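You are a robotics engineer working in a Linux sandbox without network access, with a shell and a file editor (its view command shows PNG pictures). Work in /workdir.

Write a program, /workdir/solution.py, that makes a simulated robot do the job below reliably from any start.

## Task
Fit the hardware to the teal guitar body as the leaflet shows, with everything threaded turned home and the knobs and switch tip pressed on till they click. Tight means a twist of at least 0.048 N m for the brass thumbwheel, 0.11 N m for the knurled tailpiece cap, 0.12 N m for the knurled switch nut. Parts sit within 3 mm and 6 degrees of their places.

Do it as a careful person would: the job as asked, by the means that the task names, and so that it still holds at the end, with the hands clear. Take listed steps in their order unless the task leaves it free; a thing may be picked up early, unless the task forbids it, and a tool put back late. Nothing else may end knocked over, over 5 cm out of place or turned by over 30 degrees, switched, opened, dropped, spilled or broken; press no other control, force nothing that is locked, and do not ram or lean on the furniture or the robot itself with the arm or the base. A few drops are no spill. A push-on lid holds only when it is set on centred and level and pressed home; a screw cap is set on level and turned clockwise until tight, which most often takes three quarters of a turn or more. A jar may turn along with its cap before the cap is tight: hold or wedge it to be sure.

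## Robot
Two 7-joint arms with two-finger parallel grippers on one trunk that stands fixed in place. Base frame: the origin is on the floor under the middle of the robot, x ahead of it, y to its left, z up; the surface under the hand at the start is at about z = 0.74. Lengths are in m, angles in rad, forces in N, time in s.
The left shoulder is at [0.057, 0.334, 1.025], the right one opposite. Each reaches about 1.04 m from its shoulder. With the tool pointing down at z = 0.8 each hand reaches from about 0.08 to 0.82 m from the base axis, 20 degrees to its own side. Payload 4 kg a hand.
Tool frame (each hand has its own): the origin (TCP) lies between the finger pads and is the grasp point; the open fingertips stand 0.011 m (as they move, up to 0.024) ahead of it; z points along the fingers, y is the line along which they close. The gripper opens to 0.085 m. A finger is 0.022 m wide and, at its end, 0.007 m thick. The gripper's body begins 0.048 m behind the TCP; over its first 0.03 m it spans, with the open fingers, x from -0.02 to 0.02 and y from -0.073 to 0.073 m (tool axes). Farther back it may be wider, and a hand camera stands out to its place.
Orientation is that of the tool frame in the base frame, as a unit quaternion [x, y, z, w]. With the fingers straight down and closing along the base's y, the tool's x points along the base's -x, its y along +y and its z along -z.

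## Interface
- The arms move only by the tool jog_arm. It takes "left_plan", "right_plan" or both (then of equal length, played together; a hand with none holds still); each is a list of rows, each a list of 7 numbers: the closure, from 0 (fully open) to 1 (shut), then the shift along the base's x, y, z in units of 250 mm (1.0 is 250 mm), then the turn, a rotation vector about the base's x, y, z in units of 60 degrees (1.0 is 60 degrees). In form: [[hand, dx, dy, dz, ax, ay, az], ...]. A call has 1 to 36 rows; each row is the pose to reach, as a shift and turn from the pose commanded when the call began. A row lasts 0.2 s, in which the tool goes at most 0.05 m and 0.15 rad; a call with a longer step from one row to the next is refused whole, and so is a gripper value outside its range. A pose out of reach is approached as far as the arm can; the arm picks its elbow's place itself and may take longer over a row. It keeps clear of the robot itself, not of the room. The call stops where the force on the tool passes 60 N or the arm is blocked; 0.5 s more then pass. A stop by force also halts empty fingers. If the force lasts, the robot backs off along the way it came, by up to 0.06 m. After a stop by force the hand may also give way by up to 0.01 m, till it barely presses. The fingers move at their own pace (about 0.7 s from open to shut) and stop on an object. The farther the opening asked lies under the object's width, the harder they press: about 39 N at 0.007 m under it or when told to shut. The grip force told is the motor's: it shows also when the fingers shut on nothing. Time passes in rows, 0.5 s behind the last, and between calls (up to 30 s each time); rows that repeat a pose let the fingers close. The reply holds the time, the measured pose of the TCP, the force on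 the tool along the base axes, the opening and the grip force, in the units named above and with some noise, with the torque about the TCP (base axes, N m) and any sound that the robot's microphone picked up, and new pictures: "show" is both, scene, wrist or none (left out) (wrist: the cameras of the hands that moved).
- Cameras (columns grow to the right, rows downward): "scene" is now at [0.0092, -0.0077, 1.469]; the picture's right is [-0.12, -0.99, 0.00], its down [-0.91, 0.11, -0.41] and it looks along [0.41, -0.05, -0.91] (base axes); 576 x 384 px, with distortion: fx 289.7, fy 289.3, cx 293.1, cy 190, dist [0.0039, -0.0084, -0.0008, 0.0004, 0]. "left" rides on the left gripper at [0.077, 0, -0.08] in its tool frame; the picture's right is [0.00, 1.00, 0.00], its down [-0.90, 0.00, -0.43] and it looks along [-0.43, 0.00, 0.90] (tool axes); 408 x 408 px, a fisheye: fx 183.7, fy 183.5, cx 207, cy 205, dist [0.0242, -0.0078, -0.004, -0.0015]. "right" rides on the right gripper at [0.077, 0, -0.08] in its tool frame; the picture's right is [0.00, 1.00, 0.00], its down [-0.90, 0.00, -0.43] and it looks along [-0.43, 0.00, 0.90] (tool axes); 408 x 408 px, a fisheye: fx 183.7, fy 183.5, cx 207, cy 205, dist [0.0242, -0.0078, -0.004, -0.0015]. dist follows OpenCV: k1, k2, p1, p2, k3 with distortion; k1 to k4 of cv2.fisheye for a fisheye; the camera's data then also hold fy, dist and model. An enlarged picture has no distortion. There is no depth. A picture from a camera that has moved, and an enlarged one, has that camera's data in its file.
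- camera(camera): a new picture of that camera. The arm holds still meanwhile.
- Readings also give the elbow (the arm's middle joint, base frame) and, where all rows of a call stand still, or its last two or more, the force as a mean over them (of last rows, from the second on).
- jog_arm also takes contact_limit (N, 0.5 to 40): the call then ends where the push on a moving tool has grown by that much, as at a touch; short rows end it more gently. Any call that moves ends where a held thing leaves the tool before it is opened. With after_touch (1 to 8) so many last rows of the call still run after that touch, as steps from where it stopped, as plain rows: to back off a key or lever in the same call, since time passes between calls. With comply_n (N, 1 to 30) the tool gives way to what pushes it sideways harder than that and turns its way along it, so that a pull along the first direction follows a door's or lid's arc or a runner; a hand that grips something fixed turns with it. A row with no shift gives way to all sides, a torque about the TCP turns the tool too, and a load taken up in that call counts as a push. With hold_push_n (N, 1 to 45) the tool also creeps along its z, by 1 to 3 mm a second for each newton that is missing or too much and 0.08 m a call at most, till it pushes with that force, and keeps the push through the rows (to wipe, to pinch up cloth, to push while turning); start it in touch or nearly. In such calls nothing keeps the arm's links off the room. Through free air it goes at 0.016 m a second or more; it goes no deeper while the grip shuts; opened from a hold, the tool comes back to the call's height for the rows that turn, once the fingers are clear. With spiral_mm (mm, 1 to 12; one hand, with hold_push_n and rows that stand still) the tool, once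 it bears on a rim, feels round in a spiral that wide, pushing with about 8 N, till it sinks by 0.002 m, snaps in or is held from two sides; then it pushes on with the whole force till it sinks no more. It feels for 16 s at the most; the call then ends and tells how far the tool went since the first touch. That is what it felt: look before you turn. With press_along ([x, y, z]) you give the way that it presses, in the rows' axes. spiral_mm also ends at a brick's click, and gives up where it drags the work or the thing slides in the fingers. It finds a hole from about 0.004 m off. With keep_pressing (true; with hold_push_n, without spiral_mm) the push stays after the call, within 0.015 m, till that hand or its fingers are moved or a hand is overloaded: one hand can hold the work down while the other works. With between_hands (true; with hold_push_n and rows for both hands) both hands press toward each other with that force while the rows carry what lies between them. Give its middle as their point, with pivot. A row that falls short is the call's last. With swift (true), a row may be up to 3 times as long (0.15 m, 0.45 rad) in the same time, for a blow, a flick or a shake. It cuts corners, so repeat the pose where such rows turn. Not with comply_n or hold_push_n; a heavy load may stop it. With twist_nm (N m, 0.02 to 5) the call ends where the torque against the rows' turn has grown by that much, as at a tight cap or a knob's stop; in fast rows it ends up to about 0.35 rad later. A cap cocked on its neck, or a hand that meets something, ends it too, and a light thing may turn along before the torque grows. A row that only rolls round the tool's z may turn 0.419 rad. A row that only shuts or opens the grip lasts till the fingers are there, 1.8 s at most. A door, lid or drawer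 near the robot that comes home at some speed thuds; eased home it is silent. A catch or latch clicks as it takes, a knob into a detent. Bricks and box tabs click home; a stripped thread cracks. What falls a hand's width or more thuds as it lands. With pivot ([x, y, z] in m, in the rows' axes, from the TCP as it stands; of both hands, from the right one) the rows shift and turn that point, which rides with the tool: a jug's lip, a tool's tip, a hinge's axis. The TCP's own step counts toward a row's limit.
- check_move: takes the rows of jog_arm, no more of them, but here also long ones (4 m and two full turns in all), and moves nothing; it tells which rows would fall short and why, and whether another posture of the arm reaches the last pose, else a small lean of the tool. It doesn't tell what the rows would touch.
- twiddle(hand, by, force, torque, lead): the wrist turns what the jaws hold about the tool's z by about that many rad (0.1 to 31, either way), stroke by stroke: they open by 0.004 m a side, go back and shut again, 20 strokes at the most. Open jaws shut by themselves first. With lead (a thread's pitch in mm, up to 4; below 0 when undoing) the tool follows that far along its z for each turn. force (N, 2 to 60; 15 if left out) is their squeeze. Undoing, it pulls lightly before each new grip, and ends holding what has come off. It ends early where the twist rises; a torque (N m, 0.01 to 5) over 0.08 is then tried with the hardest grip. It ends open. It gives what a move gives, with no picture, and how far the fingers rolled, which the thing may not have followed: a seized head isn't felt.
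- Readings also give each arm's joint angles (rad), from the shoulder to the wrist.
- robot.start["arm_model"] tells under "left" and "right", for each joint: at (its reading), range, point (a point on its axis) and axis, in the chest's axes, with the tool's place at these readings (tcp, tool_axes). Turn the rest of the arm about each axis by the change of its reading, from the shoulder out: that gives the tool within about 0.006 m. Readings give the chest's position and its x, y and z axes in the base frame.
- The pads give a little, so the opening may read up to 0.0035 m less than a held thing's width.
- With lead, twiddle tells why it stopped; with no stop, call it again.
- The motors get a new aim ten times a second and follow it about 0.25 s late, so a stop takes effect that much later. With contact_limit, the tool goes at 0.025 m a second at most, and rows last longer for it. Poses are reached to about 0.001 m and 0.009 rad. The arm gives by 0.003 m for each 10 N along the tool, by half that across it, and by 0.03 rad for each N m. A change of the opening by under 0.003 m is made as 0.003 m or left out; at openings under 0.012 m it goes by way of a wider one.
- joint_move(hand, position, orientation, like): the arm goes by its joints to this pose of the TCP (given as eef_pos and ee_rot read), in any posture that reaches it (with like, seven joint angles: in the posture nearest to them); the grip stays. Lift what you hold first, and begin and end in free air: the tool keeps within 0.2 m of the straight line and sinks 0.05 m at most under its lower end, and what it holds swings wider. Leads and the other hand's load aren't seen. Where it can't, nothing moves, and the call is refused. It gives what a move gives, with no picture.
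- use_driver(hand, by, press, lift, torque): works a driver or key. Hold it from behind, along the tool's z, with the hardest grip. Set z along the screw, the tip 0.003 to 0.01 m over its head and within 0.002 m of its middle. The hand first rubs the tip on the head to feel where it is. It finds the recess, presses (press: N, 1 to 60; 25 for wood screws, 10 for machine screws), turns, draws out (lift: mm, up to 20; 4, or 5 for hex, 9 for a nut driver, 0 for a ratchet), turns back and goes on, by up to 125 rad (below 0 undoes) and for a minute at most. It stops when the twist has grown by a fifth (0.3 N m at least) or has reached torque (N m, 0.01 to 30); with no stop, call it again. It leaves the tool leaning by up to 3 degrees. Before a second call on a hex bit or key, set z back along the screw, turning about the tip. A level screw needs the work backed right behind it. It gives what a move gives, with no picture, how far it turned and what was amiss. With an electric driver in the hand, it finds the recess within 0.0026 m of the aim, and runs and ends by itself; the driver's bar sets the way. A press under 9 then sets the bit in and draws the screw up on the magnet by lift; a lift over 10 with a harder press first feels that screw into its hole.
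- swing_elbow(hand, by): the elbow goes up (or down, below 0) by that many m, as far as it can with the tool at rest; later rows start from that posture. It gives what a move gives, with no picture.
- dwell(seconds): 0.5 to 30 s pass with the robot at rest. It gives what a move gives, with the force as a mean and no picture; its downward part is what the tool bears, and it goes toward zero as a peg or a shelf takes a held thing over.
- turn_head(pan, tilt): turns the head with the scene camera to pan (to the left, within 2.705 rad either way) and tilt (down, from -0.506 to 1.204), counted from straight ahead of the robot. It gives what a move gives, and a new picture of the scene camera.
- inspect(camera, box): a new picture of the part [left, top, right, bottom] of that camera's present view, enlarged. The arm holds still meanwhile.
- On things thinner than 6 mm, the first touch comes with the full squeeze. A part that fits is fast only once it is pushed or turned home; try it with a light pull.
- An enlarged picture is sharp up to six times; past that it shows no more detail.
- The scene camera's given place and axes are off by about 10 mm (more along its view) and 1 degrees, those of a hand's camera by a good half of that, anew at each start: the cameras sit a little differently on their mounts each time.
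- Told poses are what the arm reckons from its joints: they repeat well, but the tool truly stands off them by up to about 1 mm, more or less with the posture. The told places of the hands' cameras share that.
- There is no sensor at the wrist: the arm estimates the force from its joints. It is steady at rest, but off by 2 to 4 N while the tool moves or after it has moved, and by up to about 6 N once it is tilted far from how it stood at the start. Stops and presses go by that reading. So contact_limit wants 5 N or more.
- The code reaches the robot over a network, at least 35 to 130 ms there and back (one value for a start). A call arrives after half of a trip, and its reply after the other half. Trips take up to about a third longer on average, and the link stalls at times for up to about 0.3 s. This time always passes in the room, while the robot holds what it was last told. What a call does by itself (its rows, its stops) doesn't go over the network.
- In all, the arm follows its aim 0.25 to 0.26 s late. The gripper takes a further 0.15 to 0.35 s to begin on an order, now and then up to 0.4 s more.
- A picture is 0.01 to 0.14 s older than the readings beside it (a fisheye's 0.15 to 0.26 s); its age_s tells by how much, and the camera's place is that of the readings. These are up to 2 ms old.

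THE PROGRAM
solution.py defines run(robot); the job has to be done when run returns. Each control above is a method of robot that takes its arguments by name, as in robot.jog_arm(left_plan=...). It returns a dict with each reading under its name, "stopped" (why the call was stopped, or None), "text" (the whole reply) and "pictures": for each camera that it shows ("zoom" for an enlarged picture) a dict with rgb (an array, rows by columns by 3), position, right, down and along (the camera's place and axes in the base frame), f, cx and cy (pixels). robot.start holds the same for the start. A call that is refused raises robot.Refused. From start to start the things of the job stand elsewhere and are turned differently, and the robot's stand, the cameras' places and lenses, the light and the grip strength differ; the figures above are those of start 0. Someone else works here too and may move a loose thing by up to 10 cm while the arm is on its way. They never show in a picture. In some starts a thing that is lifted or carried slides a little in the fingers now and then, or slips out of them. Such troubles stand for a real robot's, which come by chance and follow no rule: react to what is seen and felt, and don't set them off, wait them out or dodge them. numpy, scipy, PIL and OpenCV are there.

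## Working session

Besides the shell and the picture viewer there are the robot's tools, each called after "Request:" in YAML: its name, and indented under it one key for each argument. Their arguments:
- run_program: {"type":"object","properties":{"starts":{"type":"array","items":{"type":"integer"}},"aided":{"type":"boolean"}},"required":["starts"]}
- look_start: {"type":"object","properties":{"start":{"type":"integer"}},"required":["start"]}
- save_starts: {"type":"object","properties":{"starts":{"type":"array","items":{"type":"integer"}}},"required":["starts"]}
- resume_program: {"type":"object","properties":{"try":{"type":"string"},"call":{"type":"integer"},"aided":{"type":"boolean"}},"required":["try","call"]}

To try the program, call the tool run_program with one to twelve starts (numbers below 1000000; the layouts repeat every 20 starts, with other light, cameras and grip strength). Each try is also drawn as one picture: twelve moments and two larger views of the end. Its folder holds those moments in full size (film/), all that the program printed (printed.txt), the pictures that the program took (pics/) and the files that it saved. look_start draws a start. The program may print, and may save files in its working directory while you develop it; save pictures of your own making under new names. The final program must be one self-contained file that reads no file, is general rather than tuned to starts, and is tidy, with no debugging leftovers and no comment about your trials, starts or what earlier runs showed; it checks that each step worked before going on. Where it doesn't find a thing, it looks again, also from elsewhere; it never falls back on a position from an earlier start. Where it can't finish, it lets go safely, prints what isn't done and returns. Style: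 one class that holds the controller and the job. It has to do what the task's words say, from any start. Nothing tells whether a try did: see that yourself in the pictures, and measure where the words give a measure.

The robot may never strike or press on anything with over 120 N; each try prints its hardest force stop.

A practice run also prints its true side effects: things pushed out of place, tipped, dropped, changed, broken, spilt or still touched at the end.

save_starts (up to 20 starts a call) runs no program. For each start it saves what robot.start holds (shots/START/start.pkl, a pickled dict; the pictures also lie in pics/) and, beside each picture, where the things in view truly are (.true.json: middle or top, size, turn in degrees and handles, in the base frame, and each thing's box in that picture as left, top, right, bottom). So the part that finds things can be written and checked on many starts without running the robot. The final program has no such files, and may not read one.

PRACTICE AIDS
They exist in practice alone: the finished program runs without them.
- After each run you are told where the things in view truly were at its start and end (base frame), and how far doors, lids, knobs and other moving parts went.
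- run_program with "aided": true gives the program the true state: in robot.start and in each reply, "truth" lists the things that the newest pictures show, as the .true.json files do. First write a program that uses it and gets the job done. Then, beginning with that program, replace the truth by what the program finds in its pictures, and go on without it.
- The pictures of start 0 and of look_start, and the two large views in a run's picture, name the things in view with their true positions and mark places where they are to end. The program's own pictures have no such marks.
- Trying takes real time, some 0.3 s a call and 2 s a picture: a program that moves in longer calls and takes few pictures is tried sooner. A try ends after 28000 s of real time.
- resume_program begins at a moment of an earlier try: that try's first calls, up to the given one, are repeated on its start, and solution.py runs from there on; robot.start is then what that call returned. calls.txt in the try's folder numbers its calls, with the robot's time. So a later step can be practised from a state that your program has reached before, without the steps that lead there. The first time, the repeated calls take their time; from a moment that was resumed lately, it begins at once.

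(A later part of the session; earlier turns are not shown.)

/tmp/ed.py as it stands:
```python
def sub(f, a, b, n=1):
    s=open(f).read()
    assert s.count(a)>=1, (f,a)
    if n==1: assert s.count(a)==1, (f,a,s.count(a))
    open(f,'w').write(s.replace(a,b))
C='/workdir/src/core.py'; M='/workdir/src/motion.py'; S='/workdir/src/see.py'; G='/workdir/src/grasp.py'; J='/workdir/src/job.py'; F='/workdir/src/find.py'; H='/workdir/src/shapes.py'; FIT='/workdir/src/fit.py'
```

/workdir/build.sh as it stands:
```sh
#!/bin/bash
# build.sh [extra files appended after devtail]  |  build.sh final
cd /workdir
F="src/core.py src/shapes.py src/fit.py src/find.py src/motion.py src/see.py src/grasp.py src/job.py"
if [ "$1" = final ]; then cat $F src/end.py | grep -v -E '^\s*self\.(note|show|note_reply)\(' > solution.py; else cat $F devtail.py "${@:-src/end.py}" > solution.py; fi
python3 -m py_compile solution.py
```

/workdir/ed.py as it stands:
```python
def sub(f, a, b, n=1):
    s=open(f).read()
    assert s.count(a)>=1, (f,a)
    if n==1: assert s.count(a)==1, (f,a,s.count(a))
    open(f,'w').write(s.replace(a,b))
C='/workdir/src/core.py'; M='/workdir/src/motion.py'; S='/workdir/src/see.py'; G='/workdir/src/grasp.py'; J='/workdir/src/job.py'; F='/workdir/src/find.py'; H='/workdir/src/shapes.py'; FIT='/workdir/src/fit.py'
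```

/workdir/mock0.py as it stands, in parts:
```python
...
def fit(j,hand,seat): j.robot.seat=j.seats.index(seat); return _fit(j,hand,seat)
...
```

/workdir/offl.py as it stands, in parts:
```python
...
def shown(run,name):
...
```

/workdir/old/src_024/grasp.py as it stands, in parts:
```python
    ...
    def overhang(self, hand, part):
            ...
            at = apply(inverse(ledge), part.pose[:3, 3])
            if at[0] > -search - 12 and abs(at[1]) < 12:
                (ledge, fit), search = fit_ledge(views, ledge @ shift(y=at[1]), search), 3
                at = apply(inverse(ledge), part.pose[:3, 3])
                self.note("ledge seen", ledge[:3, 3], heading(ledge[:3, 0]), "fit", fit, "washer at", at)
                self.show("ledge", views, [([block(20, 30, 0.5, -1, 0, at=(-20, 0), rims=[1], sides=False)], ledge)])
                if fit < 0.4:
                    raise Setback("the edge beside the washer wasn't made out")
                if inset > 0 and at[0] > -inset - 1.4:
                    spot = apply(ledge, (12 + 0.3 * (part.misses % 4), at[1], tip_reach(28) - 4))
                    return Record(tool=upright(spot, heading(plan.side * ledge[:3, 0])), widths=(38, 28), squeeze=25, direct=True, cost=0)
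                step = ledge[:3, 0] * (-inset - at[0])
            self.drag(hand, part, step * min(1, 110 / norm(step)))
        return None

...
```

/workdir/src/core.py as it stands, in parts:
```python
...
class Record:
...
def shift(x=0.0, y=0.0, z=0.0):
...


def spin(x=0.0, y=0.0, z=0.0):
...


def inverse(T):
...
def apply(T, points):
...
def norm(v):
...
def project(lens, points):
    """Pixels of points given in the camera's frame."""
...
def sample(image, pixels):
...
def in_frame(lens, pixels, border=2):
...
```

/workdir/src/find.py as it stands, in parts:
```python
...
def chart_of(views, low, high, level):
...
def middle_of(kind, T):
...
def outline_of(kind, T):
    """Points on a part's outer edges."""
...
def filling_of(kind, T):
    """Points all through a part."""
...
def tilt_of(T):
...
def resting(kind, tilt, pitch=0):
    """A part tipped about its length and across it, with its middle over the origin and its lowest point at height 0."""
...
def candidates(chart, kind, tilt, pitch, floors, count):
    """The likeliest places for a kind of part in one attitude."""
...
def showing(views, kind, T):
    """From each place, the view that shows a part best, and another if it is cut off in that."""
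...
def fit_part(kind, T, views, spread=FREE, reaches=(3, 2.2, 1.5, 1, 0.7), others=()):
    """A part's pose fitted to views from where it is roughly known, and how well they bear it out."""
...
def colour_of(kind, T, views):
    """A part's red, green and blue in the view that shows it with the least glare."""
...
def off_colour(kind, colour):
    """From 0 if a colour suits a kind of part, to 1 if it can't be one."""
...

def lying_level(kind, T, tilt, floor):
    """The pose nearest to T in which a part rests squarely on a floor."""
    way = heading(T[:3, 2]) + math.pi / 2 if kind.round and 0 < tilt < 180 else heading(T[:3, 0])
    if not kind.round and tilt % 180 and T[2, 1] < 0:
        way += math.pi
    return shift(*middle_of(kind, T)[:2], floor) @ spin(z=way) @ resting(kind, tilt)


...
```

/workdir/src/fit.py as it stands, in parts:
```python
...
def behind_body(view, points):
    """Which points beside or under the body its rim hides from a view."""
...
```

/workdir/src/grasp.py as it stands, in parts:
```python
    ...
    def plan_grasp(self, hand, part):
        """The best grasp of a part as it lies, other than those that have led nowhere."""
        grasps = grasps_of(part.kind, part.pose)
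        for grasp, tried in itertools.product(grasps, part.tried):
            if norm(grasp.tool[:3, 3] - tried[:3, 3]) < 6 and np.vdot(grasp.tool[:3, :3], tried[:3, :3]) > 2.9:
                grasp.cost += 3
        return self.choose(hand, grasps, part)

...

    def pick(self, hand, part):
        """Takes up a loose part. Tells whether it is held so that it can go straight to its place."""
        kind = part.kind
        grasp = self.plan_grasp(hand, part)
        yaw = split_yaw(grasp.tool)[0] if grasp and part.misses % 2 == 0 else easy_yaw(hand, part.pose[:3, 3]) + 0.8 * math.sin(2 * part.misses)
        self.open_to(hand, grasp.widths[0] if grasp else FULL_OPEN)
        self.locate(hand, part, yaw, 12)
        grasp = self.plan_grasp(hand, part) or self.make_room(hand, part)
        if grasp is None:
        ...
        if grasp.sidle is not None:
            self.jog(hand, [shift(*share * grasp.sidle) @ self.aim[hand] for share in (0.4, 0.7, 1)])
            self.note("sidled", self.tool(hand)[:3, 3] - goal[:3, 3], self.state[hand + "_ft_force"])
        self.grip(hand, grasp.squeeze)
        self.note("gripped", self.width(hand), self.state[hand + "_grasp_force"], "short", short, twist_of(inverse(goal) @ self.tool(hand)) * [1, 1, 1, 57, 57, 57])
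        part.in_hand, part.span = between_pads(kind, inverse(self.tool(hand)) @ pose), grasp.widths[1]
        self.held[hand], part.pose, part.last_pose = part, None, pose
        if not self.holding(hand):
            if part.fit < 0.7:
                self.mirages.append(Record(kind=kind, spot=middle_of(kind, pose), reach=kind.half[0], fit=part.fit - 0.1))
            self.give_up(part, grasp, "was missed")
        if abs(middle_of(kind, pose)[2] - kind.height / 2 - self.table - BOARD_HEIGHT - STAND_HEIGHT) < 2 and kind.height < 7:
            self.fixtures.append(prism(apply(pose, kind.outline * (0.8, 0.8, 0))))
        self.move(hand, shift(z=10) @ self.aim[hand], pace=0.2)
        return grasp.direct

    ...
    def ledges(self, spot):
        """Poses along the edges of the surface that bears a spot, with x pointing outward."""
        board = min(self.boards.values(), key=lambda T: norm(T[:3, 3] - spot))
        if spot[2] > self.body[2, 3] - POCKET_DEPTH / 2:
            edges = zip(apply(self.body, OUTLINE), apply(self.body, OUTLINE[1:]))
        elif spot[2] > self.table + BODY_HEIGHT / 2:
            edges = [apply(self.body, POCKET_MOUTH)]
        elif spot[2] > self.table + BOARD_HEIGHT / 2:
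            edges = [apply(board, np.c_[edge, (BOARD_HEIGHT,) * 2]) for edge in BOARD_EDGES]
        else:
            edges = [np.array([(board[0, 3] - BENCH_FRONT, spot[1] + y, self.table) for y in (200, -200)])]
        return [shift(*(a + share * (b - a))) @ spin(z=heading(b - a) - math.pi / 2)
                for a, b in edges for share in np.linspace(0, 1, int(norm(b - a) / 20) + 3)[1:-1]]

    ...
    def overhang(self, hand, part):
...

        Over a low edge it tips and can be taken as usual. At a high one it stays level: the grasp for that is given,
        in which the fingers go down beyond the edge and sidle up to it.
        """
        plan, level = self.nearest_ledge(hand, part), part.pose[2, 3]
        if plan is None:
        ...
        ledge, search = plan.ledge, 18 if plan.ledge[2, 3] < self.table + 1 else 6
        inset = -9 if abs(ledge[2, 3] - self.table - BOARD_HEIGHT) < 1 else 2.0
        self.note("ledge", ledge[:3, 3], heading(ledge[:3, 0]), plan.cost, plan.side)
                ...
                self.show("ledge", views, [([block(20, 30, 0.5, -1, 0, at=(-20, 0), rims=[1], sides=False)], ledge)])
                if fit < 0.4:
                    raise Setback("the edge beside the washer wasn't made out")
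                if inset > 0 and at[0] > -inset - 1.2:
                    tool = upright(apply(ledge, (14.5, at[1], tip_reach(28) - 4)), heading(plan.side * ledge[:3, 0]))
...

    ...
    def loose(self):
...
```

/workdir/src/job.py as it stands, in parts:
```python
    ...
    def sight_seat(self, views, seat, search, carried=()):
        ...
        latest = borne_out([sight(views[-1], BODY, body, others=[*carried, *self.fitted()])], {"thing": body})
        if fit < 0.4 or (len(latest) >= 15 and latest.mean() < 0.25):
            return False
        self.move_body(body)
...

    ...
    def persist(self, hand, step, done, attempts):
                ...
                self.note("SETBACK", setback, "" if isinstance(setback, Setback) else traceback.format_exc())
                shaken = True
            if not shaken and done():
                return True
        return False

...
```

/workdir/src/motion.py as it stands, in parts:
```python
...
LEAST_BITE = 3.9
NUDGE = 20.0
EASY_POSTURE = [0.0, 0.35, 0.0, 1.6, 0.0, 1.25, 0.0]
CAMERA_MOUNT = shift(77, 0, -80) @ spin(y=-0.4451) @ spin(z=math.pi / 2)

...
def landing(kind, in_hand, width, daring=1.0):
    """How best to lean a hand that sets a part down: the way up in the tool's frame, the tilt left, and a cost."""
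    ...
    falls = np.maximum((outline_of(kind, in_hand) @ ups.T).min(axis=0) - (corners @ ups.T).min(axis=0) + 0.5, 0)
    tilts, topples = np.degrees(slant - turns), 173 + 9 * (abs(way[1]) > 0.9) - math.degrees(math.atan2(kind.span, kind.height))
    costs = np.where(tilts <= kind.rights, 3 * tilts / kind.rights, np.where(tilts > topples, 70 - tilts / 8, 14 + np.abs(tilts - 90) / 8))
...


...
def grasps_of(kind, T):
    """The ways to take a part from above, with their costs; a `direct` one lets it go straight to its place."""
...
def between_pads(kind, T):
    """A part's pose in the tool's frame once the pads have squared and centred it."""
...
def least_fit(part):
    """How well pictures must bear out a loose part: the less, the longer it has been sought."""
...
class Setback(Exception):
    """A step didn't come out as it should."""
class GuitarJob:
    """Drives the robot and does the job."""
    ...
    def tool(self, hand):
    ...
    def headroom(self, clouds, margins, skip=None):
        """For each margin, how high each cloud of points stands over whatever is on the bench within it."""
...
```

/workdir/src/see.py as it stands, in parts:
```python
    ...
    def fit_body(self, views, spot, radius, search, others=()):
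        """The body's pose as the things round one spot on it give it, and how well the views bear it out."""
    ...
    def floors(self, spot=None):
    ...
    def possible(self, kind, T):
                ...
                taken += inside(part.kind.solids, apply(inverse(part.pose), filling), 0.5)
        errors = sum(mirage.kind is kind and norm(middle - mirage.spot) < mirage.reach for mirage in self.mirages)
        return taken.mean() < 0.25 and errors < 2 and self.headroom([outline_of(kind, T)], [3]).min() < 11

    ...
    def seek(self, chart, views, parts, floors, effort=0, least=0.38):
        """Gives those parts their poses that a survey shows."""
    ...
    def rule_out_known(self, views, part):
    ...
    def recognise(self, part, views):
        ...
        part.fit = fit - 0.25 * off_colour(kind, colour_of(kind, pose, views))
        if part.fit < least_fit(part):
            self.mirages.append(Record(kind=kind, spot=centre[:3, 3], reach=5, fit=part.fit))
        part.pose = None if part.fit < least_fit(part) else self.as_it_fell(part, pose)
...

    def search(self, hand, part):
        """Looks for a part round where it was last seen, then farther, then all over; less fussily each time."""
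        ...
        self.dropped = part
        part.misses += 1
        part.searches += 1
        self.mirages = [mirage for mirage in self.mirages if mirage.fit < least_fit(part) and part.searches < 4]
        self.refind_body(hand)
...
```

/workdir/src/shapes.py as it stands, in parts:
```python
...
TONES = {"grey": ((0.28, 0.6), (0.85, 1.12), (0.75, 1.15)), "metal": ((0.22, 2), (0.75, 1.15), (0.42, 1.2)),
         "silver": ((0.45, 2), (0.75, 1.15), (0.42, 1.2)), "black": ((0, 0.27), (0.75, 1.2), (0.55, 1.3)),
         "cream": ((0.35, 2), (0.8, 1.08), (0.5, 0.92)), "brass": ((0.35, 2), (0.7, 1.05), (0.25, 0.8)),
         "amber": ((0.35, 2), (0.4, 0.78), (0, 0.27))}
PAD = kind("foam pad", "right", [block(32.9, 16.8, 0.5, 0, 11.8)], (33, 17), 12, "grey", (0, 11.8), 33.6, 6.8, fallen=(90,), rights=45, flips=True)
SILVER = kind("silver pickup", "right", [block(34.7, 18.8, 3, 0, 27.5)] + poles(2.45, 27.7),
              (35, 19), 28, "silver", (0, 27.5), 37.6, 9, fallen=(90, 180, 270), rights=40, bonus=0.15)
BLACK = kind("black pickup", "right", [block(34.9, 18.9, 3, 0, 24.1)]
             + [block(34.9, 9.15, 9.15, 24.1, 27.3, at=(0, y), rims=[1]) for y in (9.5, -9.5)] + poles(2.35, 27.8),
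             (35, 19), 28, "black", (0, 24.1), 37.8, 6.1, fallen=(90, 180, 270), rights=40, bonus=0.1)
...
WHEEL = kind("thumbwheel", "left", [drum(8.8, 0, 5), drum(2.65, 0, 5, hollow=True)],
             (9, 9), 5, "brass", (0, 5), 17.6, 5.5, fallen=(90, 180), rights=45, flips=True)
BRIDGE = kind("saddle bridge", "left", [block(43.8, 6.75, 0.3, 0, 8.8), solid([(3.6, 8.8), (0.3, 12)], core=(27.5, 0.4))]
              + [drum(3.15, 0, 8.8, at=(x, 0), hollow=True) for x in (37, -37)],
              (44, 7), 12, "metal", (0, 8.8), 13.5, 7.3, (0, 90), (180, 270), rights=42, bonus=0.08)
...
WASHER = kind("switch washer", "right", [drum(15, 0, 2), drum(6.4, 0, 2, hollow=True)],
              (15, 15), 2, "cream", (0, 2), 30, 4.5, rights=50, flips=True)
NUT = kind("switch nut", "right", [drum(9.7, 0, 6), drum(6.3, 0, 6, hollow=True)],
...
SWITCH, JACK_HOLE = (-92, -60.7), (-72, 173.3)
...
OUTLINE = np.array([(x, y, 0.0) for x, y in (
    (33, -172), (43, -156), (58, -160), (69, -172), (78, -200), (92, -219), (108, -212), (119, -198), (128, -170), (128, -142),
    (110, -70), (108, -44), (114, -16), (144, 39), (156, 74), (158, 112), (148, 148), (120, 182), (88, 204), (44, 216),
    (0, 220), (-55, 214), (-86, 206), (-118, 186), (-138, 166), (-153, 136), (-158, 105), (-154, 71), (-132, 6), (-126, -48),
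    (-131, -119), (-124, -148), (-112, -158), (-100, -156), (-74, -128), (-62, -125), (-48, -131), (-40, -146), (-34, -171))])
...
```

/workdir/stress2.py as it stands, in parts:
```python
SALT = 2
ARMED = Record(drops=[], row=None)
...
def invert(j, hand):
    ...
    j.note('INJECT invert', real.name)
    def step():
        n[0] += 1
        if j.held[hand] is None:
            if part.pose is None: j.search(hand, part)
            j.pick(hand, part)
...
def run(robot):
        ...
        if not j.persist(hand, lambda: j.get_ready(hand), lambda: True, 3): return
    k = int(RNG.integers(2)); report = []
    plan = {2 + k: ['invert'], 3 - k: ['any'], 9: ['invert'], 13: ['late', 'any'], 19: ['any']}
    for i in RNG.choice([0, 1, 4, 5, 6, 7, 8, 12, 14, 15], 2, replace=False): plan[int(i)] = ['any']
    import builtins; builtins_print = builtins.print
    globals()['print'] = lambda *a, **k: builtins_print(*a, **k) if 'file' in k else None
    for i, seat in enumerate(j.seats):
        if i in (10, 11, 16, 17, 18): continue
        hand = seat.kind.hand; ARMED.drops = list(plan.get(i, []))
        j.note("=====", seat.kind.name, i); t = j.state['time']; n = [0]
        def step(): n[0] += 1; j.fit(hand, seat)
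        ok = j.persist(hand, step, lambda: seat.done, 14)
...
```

View /tmp/o.png

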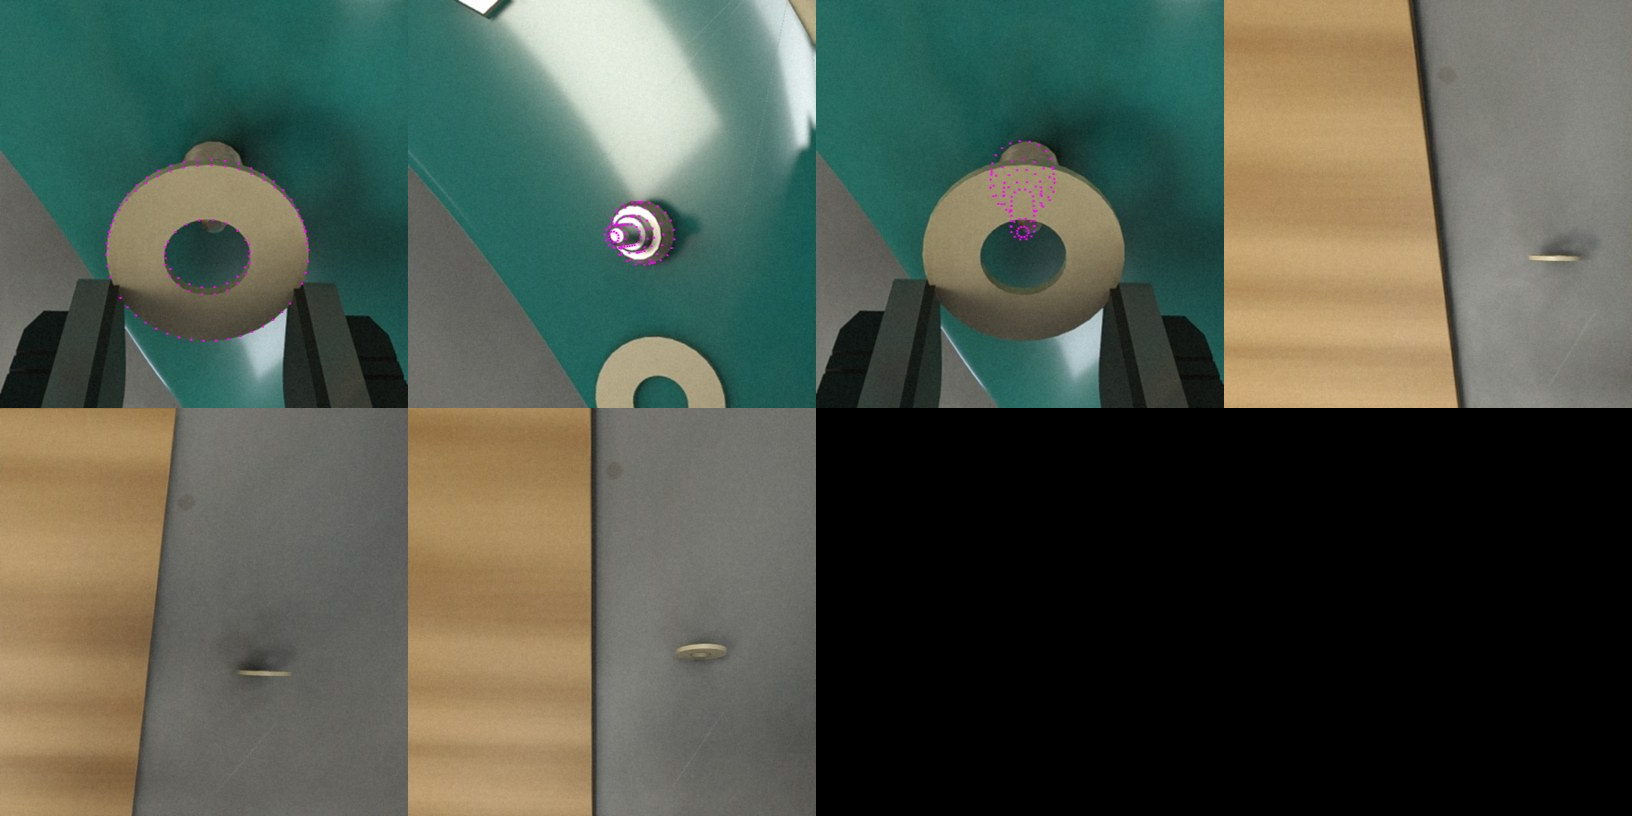

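```bash
cd /workdir; cat > /tmp/t1.py <<'EOF'
exec(open('/workdir/offl.py').read())
GuitarJob.show=lambda *a:None
j,views,poses=shown('034_start42','078')
T=shift(533,223,747)@resting(WHEEL,20)@shift(z=0)
low=np.array([533,223])-85; high=low+170
part=[p for p in j.parts if p.kind is WHEEL and p.pose is None][0]
j.rule_out_known(views,part)
chart=chart_of(views,low-15,high+15,j.table+14)
for tilt in (0,20,40):
    for T in candidates(chart,WHEEL,tilt,0,np.arange(j.table,j.table+20,5.0),3):
        near=showing(views,WHEEL,T)
        if near:
            P,f=fit_part(WHEEL,T,near)
            print(tilt,middle_of(WHEEL,P),round(f,2),[ (colour_of(WHEEL,P,[v]).round(),round(off_colour(WHEEL,colour_of(WHEEL,P,[v])),2)) for v in near])
EOF
python3 /tmp/t1.py; grep -n "colour" src/*.py | cut -c1-200
```

```text
0 [532.62 222.6  745.88] 0.6 [(array([132., 107.,  48.], dtype=float32), 0.0), (array([33., 45., 15.], dtype=float32), 1.0), (array([67., 66., 26.], dtype=float32), 0.55)]
0 [610.25 255.52 745.77] 0.23 [(array([127., 102.,  59.], dtype=float32), 0.0), (array([178., 162., 141.], dtype=float32), 0.0), (array([134.,  98.,  58.], dtype=float32), 0.0)]
0 [515.1  220.   745.87] 0.24 [(array([76., 70., 61.], dtype=float32), 0.3), (array([79., 73., 64.], dtype=float32), 0.29), (array([89., 82., 72.], dtype=float32), 0.05)]
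20 [532.69 222.6  746.32] 0.68 [(array([134., 108.,  48.], dtype=float32), 0.0), (array([34., 45., 15.], dtype=float32), 1.0), (array([68., 66., 26.], dtype=float32), 0.52)]
20 [609.04 251.37 751.11] 0.23 [(array([126.,  99.,  57.], dtype=float32), 0.0), (array([181., 164., 143.], dtype=float32), 0.0), (array([122.,  90.,  53.], dtype=float32), 0.0)]
20 [514.87 220.85 745.19] 0.25 [(array([73., 68., 58.], dtype=float32), 0.38), (array([77., 71., 62.], dtype=float32), 0.34), (array([86., 80., 70.], dtype=float32), 0.06)]
40 [532.75 222.62 746.08] 0.69 [(array([134., 108.,  49.], dtype=float32), 0.0), (array([34., 45., 14.], dtype=float32), 1.0), (array([68., 66., 26.], dtype=float32), 0.52)]
40 [606.73 247.51 751.54] 0.26 [(array([119.,  88.,  52.], dtype=float32), 0.0), (array([139., 105.,  70.], dtype=float32), 0.0), (array([118.,  87.,  53.], dtype=float32), 0.0)]
40 [494.01 227.55 746.33] 0.22 [(array([142., 122.,  98.], dtype=float32), 0.0), (array([129., 121., 100.], dtype=float32), 0.0), (array([164., 145., 124.], dtype=float32), 0.0)]
src/core.py:235:    colours = sample(view.image, grid)
src/core.py:236:    slope = (colours[:, 2:] - colours[:, :-2]) / 2
src/core.py:238:    aslant = np.linalg.norm(colours[:, 1:-1, -1] - colours[:, 1:-1, 0], axis=-1) / 4.8
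src/find.py:169:def colour_of(kind, T, views):
src/find.py:171:    points, colours = filling_of(kind, T), [np.full(3, 255.0)]
src/find.py:176:            colours.append(np.median(sample(view.image, pixels[seen]), axis=0))
src/find.py:177:    return min(colours, key=sum) + 1
src/find.py:180:def off_colour(kind, colour):
src/find.py:181:    """From 0 if a colour suits a kind of part, to 1 if it can't be one."""
src/find.py:182:    (low, high), value = np.array(TONES[kind.tone]).T, np.array([colour[0] / 250, *(colour[1:] / colour[0])])
src/find.py:243:                if near and off_colour(kind, colour_of(kind, T, near)) < 1:
src/find.py:245:                    part.doubt = (0.4 * off_colour(kind, colour_of(kind, part.pose, near))
src/job.py:221:        fit -= 0.6 * off_colour(kind, colour_of(kind, pose, views)) * (kind is PAD)
src/job.py:222:        self.note("checked", twist_of(inverse(self.body @ place) @ pose)[:3], self.misplacement(kind, pose, self.body @ place), "fit", fit, "colour", off_colour(kind, colour_of(kind, po
src/job.py:234:            fit -= 0.6 * off_colour(kind, colour_of(kind, pose, views)) * (kind is PAD)
src/see.py:250:        self.note("examined", kind.name, middle_of(kind, pose), middle_of(kind, pose) - centre[:3, 3], "tilt", math.degrees(tilt_of(pose)), "fit", fit, "colour", off_colour(kind, colour
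src/see.py:252:        part.fit = fit - 0.25 * off_colour(kind, colour_of(kind, pose, views))
```

```bash
cd /workdir; grep -h "examined" runs/03[234]_start*/log.txt | awk '{for(i=1;i<=NF;i++){if($i=="examined"){k=$(i+1)" "$(i+2)}; if($i=="tilt")t=$(i+1); if($i=="fit")f=$(i+1); if($i=="colour")c=$(i+1)}; print k"|"t"|"f"|"c}' > /tmp/ex.txt; python3 - <<'EOF'
import collections,numpy as np
d=collections.defaultdict(list)
for l in open('/tmp/ex.txt'):
    k,t,f,c=l.strip().split('|'); k=k.split('[')[0].strip(); t=float(t)
    d[k,'up' if t<45 else 'side' if t<135 else 'down'].append((float(f),float(c)))
for k in sorted(d):
    a=np.array(d[k]); print(k,len(a),np.percentile(a[:,0],[5,15,30,50,75]).round(2),'col>0.3:',(a[:,1]>0.3).sum(), 'in .45-.62:',((a[:,0]>.45)&(a[:,0]<.62)).sum())
EOF
```

```text
('amber knob', 'down') 2 [0.87 0.88 0.89 0.9  0.92] col>0.3: 0 in .45-.62: 0
('amber knob', 'side') 3 [0.88 0.88 0.89 0.89 0.89] col>0.3: 0 in .45-.62: 0
('amber knob', 'up') 61 [0.83 0.87 0.88 0.91 0.93] col>0.3: 6 in .45-.62: 0
('black knob', 'side') 3 [0.78 0.79 0.8  0.81 0.84] col>0.3: 0 in .45-.62: 0
('black knob', 'up') 54 [0.82 0.87 0.9  0.92 0.94] col>0.3: 3 in .45-.62: 0
('black pickup', 'down') 19 [0.25 0.32 0.7  0.81 0.85] col>0.3: 0 in .45-.62: 1
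('black pickup', 'side') 17 [0.44 0.68 0.73 0.74 0.76] col>0.3: 0 in .45-.62: 1
('black pickup', 'up') 78 [0.17 0.74 0.79 0.82 0.84] col>0.3: 3 in .45-.62: 2
('foam pad', 'side') 1 [0.07 0.07 0.07 0.07 0.07] col>0.3: 1 in .45-.62: 0
('foam pad', 'up') 102 [0.78 0.84 0.87 0.89 0.93] col>0.3: 3 in .45-.62: 0
('jack plate', 'side') 4 [0.67 0.68 0.7  0.72 0.73] col>0.3: 0 in .45-.62: 0
('jack plate', 'up') 36 [0.72 0.75 0.75 0.78 0.81] col>0.3: 0 in .45-.62: 0
('pickup ring', 'up') 98 [0.71 0.76 0.78 0.81 0.85] col>0.3: 1 in .45-.62: 0
('saddle bridge', 'down') 17 [0.65 0.76 0.77 0.79 0.8 ] col>0.3: 0 in .45-.62: 0
('saddle bridge', 'side') 39 [0.45 0.48 0.53 0.57 0.6 ] col>0.3: 0 in .45-.62: 29
('saddle bridge', 'up') 76 [0.74 0.78 0.8  0.82 0.85] col>0.3: 0 in .45-.62: 0
('silver pickup', 'down') 47 [0.53 0.6  0.63 0.65 0.74] col>0.3: 0 in .45-.62: 12
('silver pickup', 'side') 60 [0.44 0.5  0.55 0.62 0.67] col>0.3: 0 in .45-.62: 25
('silver pickup', 'up') 114 [0.21 0.4  0.55 0.7  0.77] col>0.3: 3 in .45-.62: 16
('switch nut', 'up') 35 [0.85 0.87 0.89 0.9  0.92] col>0.3: 0 in .45-.62: 0
('switch tip', 'side') 26 [0.79 0.81 0.85 0.88 0.91] col>0.3: 0 in .45-.62: 0
('switch tip', 'up') 46 [0.77 0.83 0.85 0.86 0.9 ] col>0.3: 0 in .45-.62: 0
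('switch washer', 'up') 323 [0.84 0.88 0.9  0.92 0.93] col>0.3: 1 in .45-.62: 0
('tailpiece', 'side') 3 [0.66 0.67 0.68 0.7  0.77] col>0.3: 0 in .45-.62: 0
('tailpiece', 'up') 42 [0.66 0.73 0.75 0.77 0.81] col>0.3: 0 in .45-.62: 1
('tailpiece cap', 'down') 3 [0.79 0.79 0.8  0.8  0.82] col>0.3: 0 in .45-.62: 0
('tailpiece cap', 'side') 19 [0.76 0.77 0.78 0.79 0.84] col>0.3: 0 in .45-.62: 0
('tailpiece cap', 'up') 57 [0.74 0.77 0.8  0.81 0.84] col>0.3: 0 in .45-.62: 0
('thumbwheel', 'down') 11 [0.82 0.83 0.84 0.85 0.86] col>0.3: 0 in .45-.62: 0
('thumbwheel', 'side') 34 [0.27 0.5  0.54 0.58 0.63] col>0.3: 1 in .45-.62: 21
('thumbwheel', 'up') 96 [0.81 0.84 0.85 0.88 0.9 ] col>0.3: 3 in .45-.62: 0
```

```bash
cd /workdir; grep "examined saddle" runs/0[23][0-9]_start*/log.txt | awk '{for(i=1;i<=NF;i++) if($i=="tilt" && $(i+1)>45 && $(i+1)<135) print}' | sed -E 's/runs\///; s/\/log.txt//; s/ +/ /g' | cut -c1-170 | awk -F: '{c[$1]++; if(c[$1]<=3) print}' | tail -40
```

```text
032_start65:[763s 1223r #435] examined saddle bridge [575.88 135.72 789.07] [ 0.11 -0.29 -1.06] tilt 95.25 fit 0.65 colour 0.00
032_start65:[779s 1239r #443] examined saddle bridge [575.48 135.3 790.96] [-0.4 -0.42 1.89] tilt 90.00 fit 0.56 colour 0.00
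032_start65:[810s 1277r #460] examined saddle bridge [575.78 136.02 789.45] [ 0.07 -0.23 -0.94] tilt 90.00 fit 0.59 colour 0.00
034_start32:[1715s 3694r #941] examined saddle bridge [690.67 440.03 749.49] [ 0.42 -0.43 -4.26] tilt 97.45 fit 0.55 colour 0.00
034_start41:[1498s 4907r #845] examined saddle bridge [342.65 500.3 748.94] [ 1.17 0.33 -5.1 ] tilt 82.49 fit 0.64 colour 0.00
034_start41:[1507s 4922r #851] examined saddle bridge [342.86 500.33 749.21] [0.2 0.03 0.28] tilt 81.90 fit 0.66 colour 0.00
```

```bash
cd /workdir; grep "examined saddle" runs/03[234]_start*/log.txt | python3 -c "
import sys,re,collections
c=collections.Counter()
for l in sys.stdin:
    t=float(re.search(r'tilt (\S+)',l).group(1))
    if 45<t<135:
        k=l.split('/')[1]; c[k]+=1
        if c[k]<=4: print(k,re.sub(' +',' ',l.split('bridge')[1].strip()))
print(c)"; grep "examined silver" runs/03[234]_start*/log.txt | python3 -c "
import sys,re,collections
c=collections.Counter()
for l in sys.stdin:
    t=float(re.search(r'tilt (\S+)',l).group(1)); f=float(re.search(r'fit (\S+)',l).group(1))
    if t<45 and f<0.66:
        k=l.split('/')[1]; c[k]+=1
        if c[k]<=3: print(k,re.sub(' +',' ',l.split('pickup')[1].strip()))
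print(c)"
```

```text
032_start65 [575.88 135.72 789.07] [ 0.11 -0.29 -1.06] tilt 95.25 fit 0.65 colour 0.00
032_start65 [575.48 135.3 790.96] [-0.4 -0.42 1.89] tilt 90.00 fit 0.56 colour 0.00
032_start65 [575.78 136.02 789.45] [ 0.07 -0.23 -0.94] tilt 90.00 fit 0.59 colour 0.00
032_start65 [575.58 135.71 789.76] [-6.38 -0.38 0.48] tilt 96.96 fit 0.61 colour 0.00
034_start32 [690.67 440.03 749.49] [ 0.42 -0.43 -4.26] tilt 97.45 fit 0.55 colour 0.00
034_start41 [342.65 500.3 748.94] [ 1.17 0.33 -5.1 ] tilt 82.49 fit 0.64 colour 0.00
034_start41 [342.86 500.33 749.21] [0.2 0.03 0.28] tilt 81.90 fit 0.66 colour 0.00
Counter({'032_start65': 36, '034_start41': 2, '034_start32': 1})
033_start25 [ 580.64 -301.48 753.75] [-9.09 6.55 -7.8 ] tilt 0.00 fit 0.11 colour 0.00
033_start28 [ 693.15 -298.93 796.51] [ 7.38 -0.4 56.68] tilt 0.00 fit 0.13 colour 0.00
033_start28 [ 731.9 -301.56 752.97] [ -0.44 -0.02 -21.55] tilt 0.00 fit 0.12 colour 0.39
034_start32 [ 617.08 -299.76 751.44] [ 7.46 9.7 -8.29] tilt 0.00 fit 0.41 colour 0.00
034_start32 [ 618.18 -305.76 759.95] [ 9.26 2.96 -4.88] tilt 0.00 fit 0.23 colour 0.00
034_start32 [ 619.77 -298.7 758.78] [-0.92 -0.74 1.94] tilt 3.20 fit 0.65 colour 0.00
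034_start34 [ 434.82 -310.01 760.17] [-4.88 -8.96 -5.14] tilt 0.00 fit 0.18 colour 0.00
034_start34 [ 433.32 -317.88 761.68] [-0.3 -0.11 5.44] tilt 9.94 fit 0.55 colour 0.00
034_start34 [696.44 107.87 754.21] [ 1.14 0.06 -1.97] tilt 6.95 fit 0.53 colour 1.00
034_start35 [ 443.18 -250.45 752.7 ] [ -7.51 -2.77 -10.4 ] tilt 0.00 fit 0.06 colour 0.00
034_start35 [ 495.61 -199.18 755.46] [-0.18 -0.52 -9.61] tilt 0.00 fit 0.43 colour 0.00
034_start35 [ 497.77 -202.53 765.6 ] [-0.94 -0.73 5.04] tilt 4.72 fit 0.51 colour 0.00
034_start36 [ 568.26 -163.63 753.59] [ 7.65 5.36 -12.23] tilt 0.00 fit 0.40 colour 0.00
034_start36 [ 568.28 -163.13 752.97] [ 8.27 6.41 -12.85] tilt 0.00 fit 0.41 colour 0.00
034_start36 [ 564.83 -161.98 760.93] [ 4.45 6.66 -4.89] tilt 0.00 fit 0.24 colour 0.00
034_start39 [ 454.42 -260.26 760.81] [-4.19 -9.22 -5.1 ] tilt 0.00 fit 0.15 colour 0.00
034_start39 [ 453.5 -272.16 769.11] [ 0.04 -0.41 0.37] tilt 2.77 fit 0.55 colour 0.00
034_start40 [ 478.05 -349.76 759.08] [-2.46 9.06 -1.38] tilt 3.08 fit 0.48 colour 0.00
034_start40 [ 476.99 -345.92 759.21] [-0.37 -0.56 0.62] tilt 1.63 fit 0.60 colour 0.00
034_start40 [ 480.74 -363.64 761.43] [-0.38 -5.33 0.67] tilt 0.00 fit 0.35 colour 0.21
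034_start41 [ 459. -141.11 761.36] [-0.93 8.79 -4.72] tilt 0.00 fit 0.34 colour 0.00
034_start41 [ 460.88 -167.38 766.05] [-0.53 0.77 -3.68] tilt 10.16 fit 0.46 colour 0.00
034_start41 [ 460.43 -166.92 766.14] [ 0.66 1.95 -4.04] tilt 6.11 fit 0.55 colour 0.00
034_start42 [ 542.59 -355.16 760.93] [ 9.11 4.07 -4.86] tilt 0.00 fit 0.23 colour 0.00
034_start42 [ 508.62 -352.22 758.77] [-4.38 7.24 -1.92] tilt 2.92 fit 0.61 colour 0.00
034_start43 [ 496.42 -190.77 754.34] [ 5.52 9.09 -12.24] tilt 0.00 fit 0.26 colour 0.00
034_start43 [ 495.05 -184.65 759.52] [ 0. -0.36 0.38] tilt 0.00 fit 0.65 colour 0.00
034_start43 [ 494.9 -184.77 759.58] [-0.14 -0.12 0.06] tilt 0.00 fit 0.63 colour 0.00
Counter({'034_start34': 12, '034_start35': 6, '034_start43': 6, '034_start41': 5, '034_start32': 4, '034_start36': 3, '034_start40': 3, '033_start28': 2, '034_start39': 2, '034_start42': 2, '033_start25': 1})
```

```bash
cd /workdir; cat > /tmp/e1.py <<'EOF'
exec(open('/workdir/ed.py').read())
# colour
s=open(F).read()
a=s.index('def colour_of'); b=s.index('def lying_level')
s=s[:a]+'''def off_colour(kind, T, views, astray=False):
    """From 0 if a part's colour suits its kind, to 1 if it can't be one, judged in the view with the least glare.

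    Polished metal that has gone astray may mirror anything near it, so there any view will do.
    """
    points, colours = filling_of(kind, T), []
    for view in views:
        pixels = project(view.lens, apply(inverse(view.camera), points))
        seen = in_frame(view.lens, pixels) & ~behind_body(view, points)
        if seen.mean() > 0.2:
            colours.append(np.median(sample(view.image, pixels[seen]), axis=0) + 1)
    mirror, (low, high) = astray and kind.tone in POLISHED, np.array(TONES[kind.tone]).T
    values = [np.r_[red / 250, green / red, blue / red] for red, green, blue in sorted(colours, key=sum)[:None if mirror else 1]]
    return min([0.6 if mirror else 1.0] + [np.abs(value - np.clip(value, low, high)).sum() / 0.15 for value in values])


'''+s[b:]
open(F,'w').write(s)
sub(F,'off_colour(kind, colour_of(kind, T, near)) < 1','off_colour(kind, T, near, effort > 0) < 1')
sub(F,'off_colour(kind, colour_of(kind, part.pose, near))','off_colour(kind, part.pose, near, effort > 0)')
sub(J,'off_colour(kind, colour_of(kind, pose, views))','off_colour(kind, pose, views)',0)
sub(S,'off_colour(kind, colour_of(kind, pose, views))','off_colour(kind, pose, views, part.last_pose is not None)',0)
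sub(H,'''PAD = kind(''','''POLISHED = ("metal", "silver", "brass")
PAD = kind(''')
# lying polished bars show few edges
sub(S,'''        if part.fit < least_fit(part):
            self.mirages''','''        part.fit += 0.07 * (kind.tone in POLISHED and not kind.round and tilt_of(pose) > 1.2)
        if part.fit < least_fit(part):
            self.mirages''')
# fixtures
sub(S,'''        errors = sum(''','''        for outline, top, berth in self.fixtures:
            taken += top > middle[2] + 10 and cv2.pointPolygonTest(outline, tuple(middle[:2]), True) > -berth - 3
        errors = sum(''')
sub(G,'''    def pick(self, hand, part):''','''    def suspect(self, part, T):
        """Notes that what was taken for a part at T may be none, unless it was seen clearly."""
        if part.fit < 0.7:
            self.mirages.append(Record(kind=part.kind, spot=middle_of(part.kind, T), reach=part.kind.half[0], fit=part.fit - 0.1))
            part.pose = None

    def pick(self, hand, part):''')
sub(G,'''            if part.fit < 0.7:
                self.mirages.append(Record(kind=kind, spot=middle_of(kind, pose), reach=kind.half[0], fit=part.fit - 0.1))
''','''            self.suspect(part, pose)
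''')
sub(G,'''        part.misses += 1
        raise Setback(f"the {part.kind.name} can't be slid")''','''        part.misses += 1
        self.suspect(part, part.pose)
        raise Setback(f"the {part.kind.name} can't be slid")''')
# washer
sub(H,'(0, 2), 30, 4.5, rights=50, flips=True)','(0, 2), 30, 4.5, fallen=(90,), rights=50, flips=True)')
sub(G,'''        grasps = grasps_of(part.kind, part.pose)
''','''        if part.kind is WASHER and tilt_of(part.pose) < 0.2 and self.headroom([outline_of(WASHER, part.pose)], [0], part).min() < 3.5:
            return None
        grasps = grasps_of(part.kind, part.pose)
''')
sub(G,'''edges = zip(apply(self.body, OUTLINE), apply(self.body, OUTLINE[1:]))''','''edges = [apply(self.body, edge) for edge in zip(OUTLINE, OUTLINE[1:]) if norm(edge[1] - edge[0]) > 50]''')
sub(G,'''Poses along the edges of the surface''','''Poses along the straight edges of the surface''')
sub(G,'''< 1 else 2.0''','''< 1 else 0.8''')
sub(G,'''at[0] > -inset - 1.2''','''at[0] > -inset - 1.4''')
sub(G,'''                if fit < 0.4:
                    raise''','''                if fit < 0.4:
                    part.misses += 1
                    raise''')
# pickups by their ends
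sub(M,'173 + 9 *','173 + 5 *')
# body moved?
sub(J,'''        if fit < 0.4 or (len(latest) >= 15 and latest.mean() < 0.25):
''','''        if fit < 0.4 or (len(latest) >= 15 and latest.mean() < 0.25 and self.fit_body(views[-1:], spot, 60, 2, carried)[1] < 0.35):
''')
# bounded searching
sub(J,'''                shaken = True
            if not shaken''','''                shaken = True
                if any(part.searches > MOST_SEARCHES for part in self.loose()):
                    break
            if not shaken''')
sub(M,'''NUDGE = 20.0
''','''NUDGE = 20.0
MOST_SEARCHES = 7
''')
EOF
python3 /tmp/e1.py; ./build.sh; cat > /tmp/t1.py <<'EOF'
exec(open('/workdir/offl.py').read())
GuitarJob.show=lambda *a:None
GuitarJob.note=lambda s,*a:print(*a)
def again(run,name,kind,spot,efforts=(1,2)):
    j,views,poses=shown(run,name)
    low=np.array(spot)-85; high=low+170
    part=[p for p in j.parts if p.kind is kind and (p.pose is None or kind is WASHER)][0]; part.pose=None
    j.rule_out_known(views,part)
    chart=chart_of(views,low-15,high+15,j.table+14)
    for e in efforts:
        t=time.time(); part.pose=None; j.seek(chart,views,[part],j.floors(np.array(spot)),e,0.628); print(e,time.time()-t)
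    return j,part
again('034_start42','078',WHEEL,(533,223))
j,part=again('034_start33','217',WASHER,(612,-390))
if part.pose is not None:
    g=j.plan_grasp('right',part); print(g and vars(g)); print(vars(landing(WASHER,between_pads(WASHER,inverse(g.tool)@part.pose),30)))
j,views,_=shown('034_start33','184'); p=j.held['right']
print(j.fit_body(views[-1:],np.array(SWITCH),60,2,[(WASHER.solids,views[-1].tool@p.in_hand)]))
for kind in (SILVER,BLACK,BRIDGE):
    j,_,_=shown('034_start33','217'); p=[p for p in j.parts if p.kind is kind][0]; p.tried=[]
    p.pose=j.boards[kind.hand]@shift(z=8)@spin(z=0.4)@resting(kind,180)
    for q in j.parts:
        if q is not p: q.pose=None
    j.fixtures=[]
    g=j.plan_grasp(kind.hand,p); print(kind.name,g.widths,g.cost,vars(landing(kind,between_pads(kind,inverse(g.tool)@p.pose),g.widths[1])))
EOF
python3 /tmp/t1.py
```

```text
1 1.8099524974822998
found thumbwheel [532.68 222.58 745.99] tilt 33.6186270146917 fit 0.6957811875563448 effort 2
2 9.59346342086792
found switch washer [ 614.6  -424.49  751.79] tilt 90.00113654930247 fit 0.7793157206922335 effort 1
1 1.953449010848999
2 7.242587089538574
(array([[  1.  ,  -0.01,   0.  , 574.58],
       [  0.01,   1.  ,  -0.  ,  76.61],
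       [ -0.  ,   0.  ,   1.  , 782.67],
       [  0.  ,   0.  ,   0.  ,   1.  ]]), 0.34269182374797913)
silver pickup (79.6, 69.6) 30.450320422455828 {'up': array([ 0.9 ,  0.  , -0.44]), 'tilt': np.float64(91.82872694534782), 'fall': np.float64(0.0), 'cost': np.float64(15.908590868168478)}
black pickup (79.6, 69.6) 30.45037822949258 {'up': array([ 0.9 ,  0.  , -0.44]), 'tilt': np.float64(91.82872694534782), 'fall': np.float64(0.0), 'cost': np.float64(15.908590868168478)}
saddle bridge (23.5, 13.5) 38.649342756046536 {'up': array([ 0.01, -0.78, -0.63]), 'tilt': np.float64(128.77083243536168), 'fall': np.float64(5.672852889477866), 'cost': np.float64(26.994953992381888)}
```

```bash
cd /workdir; sed -i 's/spot, 60, 2, carried)\[1\] < 0.35/spot, 60, 2, carried)[1] < 0.28/' src/job.py; cat > /tmp/t2.py <<'EOF'
exec(open('/tmp/t1.py').read().split("again('034_start42'")[0])
j,part=again('034_start33','217',WASHER,(612,-390),(1,))
g=j.plan_grasp('right',part); print(g and vars(g)); print(vars(landing(WASHER,between_pads(WASHER,inverse(g.tool)@part.pose),30)))
# what a moved body would score
import random
for run in ('032_start60','032_start61'):
  for f in sorted(glob.glob(f'runs/{run}/*_target.pkl')):
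    j,views,_=shown(run,f.split('/')[-1][:3])
    for h,p in j.held.items():
        if p:
            c=[(p.kind.solids,views[-1].tool@p.in_hand)]; spot=apply(inverse(j.body),middle_of(p.kind,c[0][1])); out=[]
            for k in range(3):
                b=j.body; a=random.random()*6.28; j.body=shift(*random.uniform(8,40)*np.array([np.cos(a),np.sin(a)]))@b
                out.append(round(j.fit_body(views[-1:],spot,60,2,c)[1],2)); j.body=b
            print(p.kind.name,round(j.fit_body(views[-1:],spot,60,2,c)[1],2),out,end='; ')
EOF
python3 /tmp/t2.py
```

```text
found switch washer [ 614.6  -424.49  751.79] tilt 90.00113654930247 fit 0.7793157206922335 effort 1
1 2.0259974002838135
{'tool': array([[   0.98,   -0.  ,   -0.21,  619.79],
       [  -0.  ,   -1.  ,    0.  , -424.5 ],
       [  -0.21,   -0.  ,   -0.98,  768.18],
       [   0.  ,    0.  ,    0.  ,    1.  ]]), 'sidle': None, 'widths': (40, 30), 'squeeze': 0, 'direct': np.False_, 'cost': np.float64(14.697913368837517)}
{'up': array([ 0.47,  0.  , -0.88]), 'tilt': np.float64(49.92506803858967), 'fall': np.float64(0.0), 'cost': np.float64(3.73050408231538)}
foam pad 0.99 [0.1, 0.18, 0.23]; foam pad 0.99 [0.22, 0.47, 0.17]; black pickup 0.98 [0.14, 0.12, 0.11]; silver pickup 0.97 [0.17, 0.23, 0.62]; pickup ring 0.45 [0.04, 0.18, 0.36]; pickup ring 0.98 [0.05, 0.13, 0.13]; thumbwheel 0.91 [0.12, 0.14, 0.09]; thumbwheel 0.86 [0.13, 0.2, 0.1]; tailpiece 0.7 [0.1, 0.06, 0.12]; saddle bridge 0.5 [0.3, 0.25, 0.15]; tailpiece cap 0.88 [0.42, 0.23, 0.16]; tailpiece cap 0.75 [0.24, 0.39, 0.22]; jack plate 0.95 [0.05, 0.18, 0.18]; switch washer 0.81 [0.21, 0.19, 0.16]; switch nut 0.78 [0.13, 0.18, 0.25]; amber knob 0.72 [0.11, 0.22, 0.22]; amber knob 0.94 [0.13, 0.17, 0.18]; black knob 0.93 [0.22, 0.36, 0.21]; black knob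 0.77 [0.14, 0.21, 0.08]; switch tip 0.7 [0.39, 0.18, 0.33]; foam pad 1.0 [0.12, 0.12, 0.24]; foam pad 0.99 [0.4, 0.23, 0.19]; black pickup 0.98 [0.08, 0.31, 0.16]; silver pickup 0.97 [0.23, 0.32, 0.56]; pickup ring 0.84 [0.52, 0.18, 0.36]; pickup ring 0.9 [0.11, 0.16, 0.39]; thumbwheel 0.91 [0.17, 0.29, 0.25]; thumbwheel 0.88 [0.14, 0.21, 0.34]; tailpiece 0.78 [0.05, 0.21, 0.09]; saddle bridge 0.82 [0.17, 0.54, 0.12]; tailpiece cap 0.81 [0.26, 0.33, 0.29]; tailpiece cap 0.87 [0.14, 0.14, 0.3]; jack plate 0.99 [0.24, 0.14, 0.24]; switch washer 0.81 [0.12, 0.16, 0.27]; switch nut 0.67 [0.4, 0.14, 0.24]; amber knob 0.89 [0.16, 0.32, 0.28]; amber knob 0.95 [0.24, 0.15, 0.22]; black knob 0.94 [0.17, 0.28, 0.69]; black knob 0.91 [0.17, 0.22, 0.29]; switch tip 0.63 [0.12, 0.21, 0.17]; 
```

```bash
cd /workdir; python3 - <<'EOF'
exec(open('/workdir/ed.py').read())
sub(J,' and self.fit_body(views[-1:], spot, 60, 2, carried)[1] < 0.28','')
s=open('stress2.py').read()
s=s.replace('SALT = 2','SALT = 3')
a=s.index("    k = int(RNG"); b=s.index("    import builtins")
s=s[:a]+"    report = []; plan = {13: ['late', 'any'], 6: ['any', 'any'], 3: ['invert']}\n"+s[b:]
s=s.replace("""    for i, seat in enumerate(j.seats):
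        if i in (10, 11, 16, 17, 18): continue
""","""    for i in (13, 6, 1, 3):
        seat = j.seats[i]
""").replace("4800","1900").replace("5700","1900")
s=s.replace("def step(): n[0] += 1; j.fit(hand, seat)","def step():\n            n[0] += 1\n            if time.time() - T0 > 2700: raise Setback('out of time')\n            j.fit(hand, seat)")
open('stress3.py','w').write(s)
EOF
./build.sh; timeout 900 python3 mock0.py 3 2>&1 | tail -8; ./build.sh stress3.py; tail -28 stress3.py
```

```text
Setback: the switch tip didn't go on.
Setback: the switch tip didn't go on.
Setback: the switch tip didn't go on.
Setback: the switch tip didn't go on.
Setback: the switch tip didn't go on.
Setback: the switch tip didn't go on.
Not done: switch tip.
START 3 calls 2898 pics 373 sim 4527 cpu 231 plan 1.4 []
        n = min(len(poses) - 1, 32)
        _drop(j, hand, poses, int(RNG.integers(n // 2 if ARMED.drops[0] == 'late' else 0, n)))
    return _jog(j, hand, poses, closures, **o)
GuitarJob.line_up, GuitarJob.jog = line_up, jog
def run(robot):
    global RNG
    RNG = np.random.default_rng(int(abs(sum(robot.start['left_eef_pos']) + sum(robot.start['right_eef_pos'])) * 1e5) + SALT)
    j = GuitarJob(robot)
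    for hand in HANDS:
        if not j.persist(hand, lambda: j.get_ready(hand), lambda: True, 3): return
    report = []; plan = {13: ['late', 'any'], 6: ['any', 'any'], 3: ['invert']}
    import builtins; builtins_print = builtins.print
    globals()['print'] = lambda *a, **k: builtins_print(*a, **k) if 'file' in k else None
    for i in (13, 6, 1, 3):
        seat = j.seats[i]
        hand = seat.kind.hand; ARMED.drops = list(plan.get(i, []))
        j.note("=====", seat.kind.name, i); t = j.state['time']; n = [0]
        def step():
            n[0] += 1
            if time.time() - T0 > 2700: raise Setback('out of time')
            j.fit(hand, seat)
        ok = j.persist(hand, step, lambda: seat.done, 14)
        j.note('RESULT', i, seat.kind.name, plan.get(i, 'plain'), ok, 'attempts', n[0], 'secs', j.state['time'] - t)
        if not ok:
            report.append(i); j.persist(hand, lambda: j.recover(hand), lambda: True, 2)
            if time.time() - T0 > 1900: break
        if time.time() - T0 > 1900: break
    j.finish(); builtins_print('failed seats', report, 'reached', i)
```

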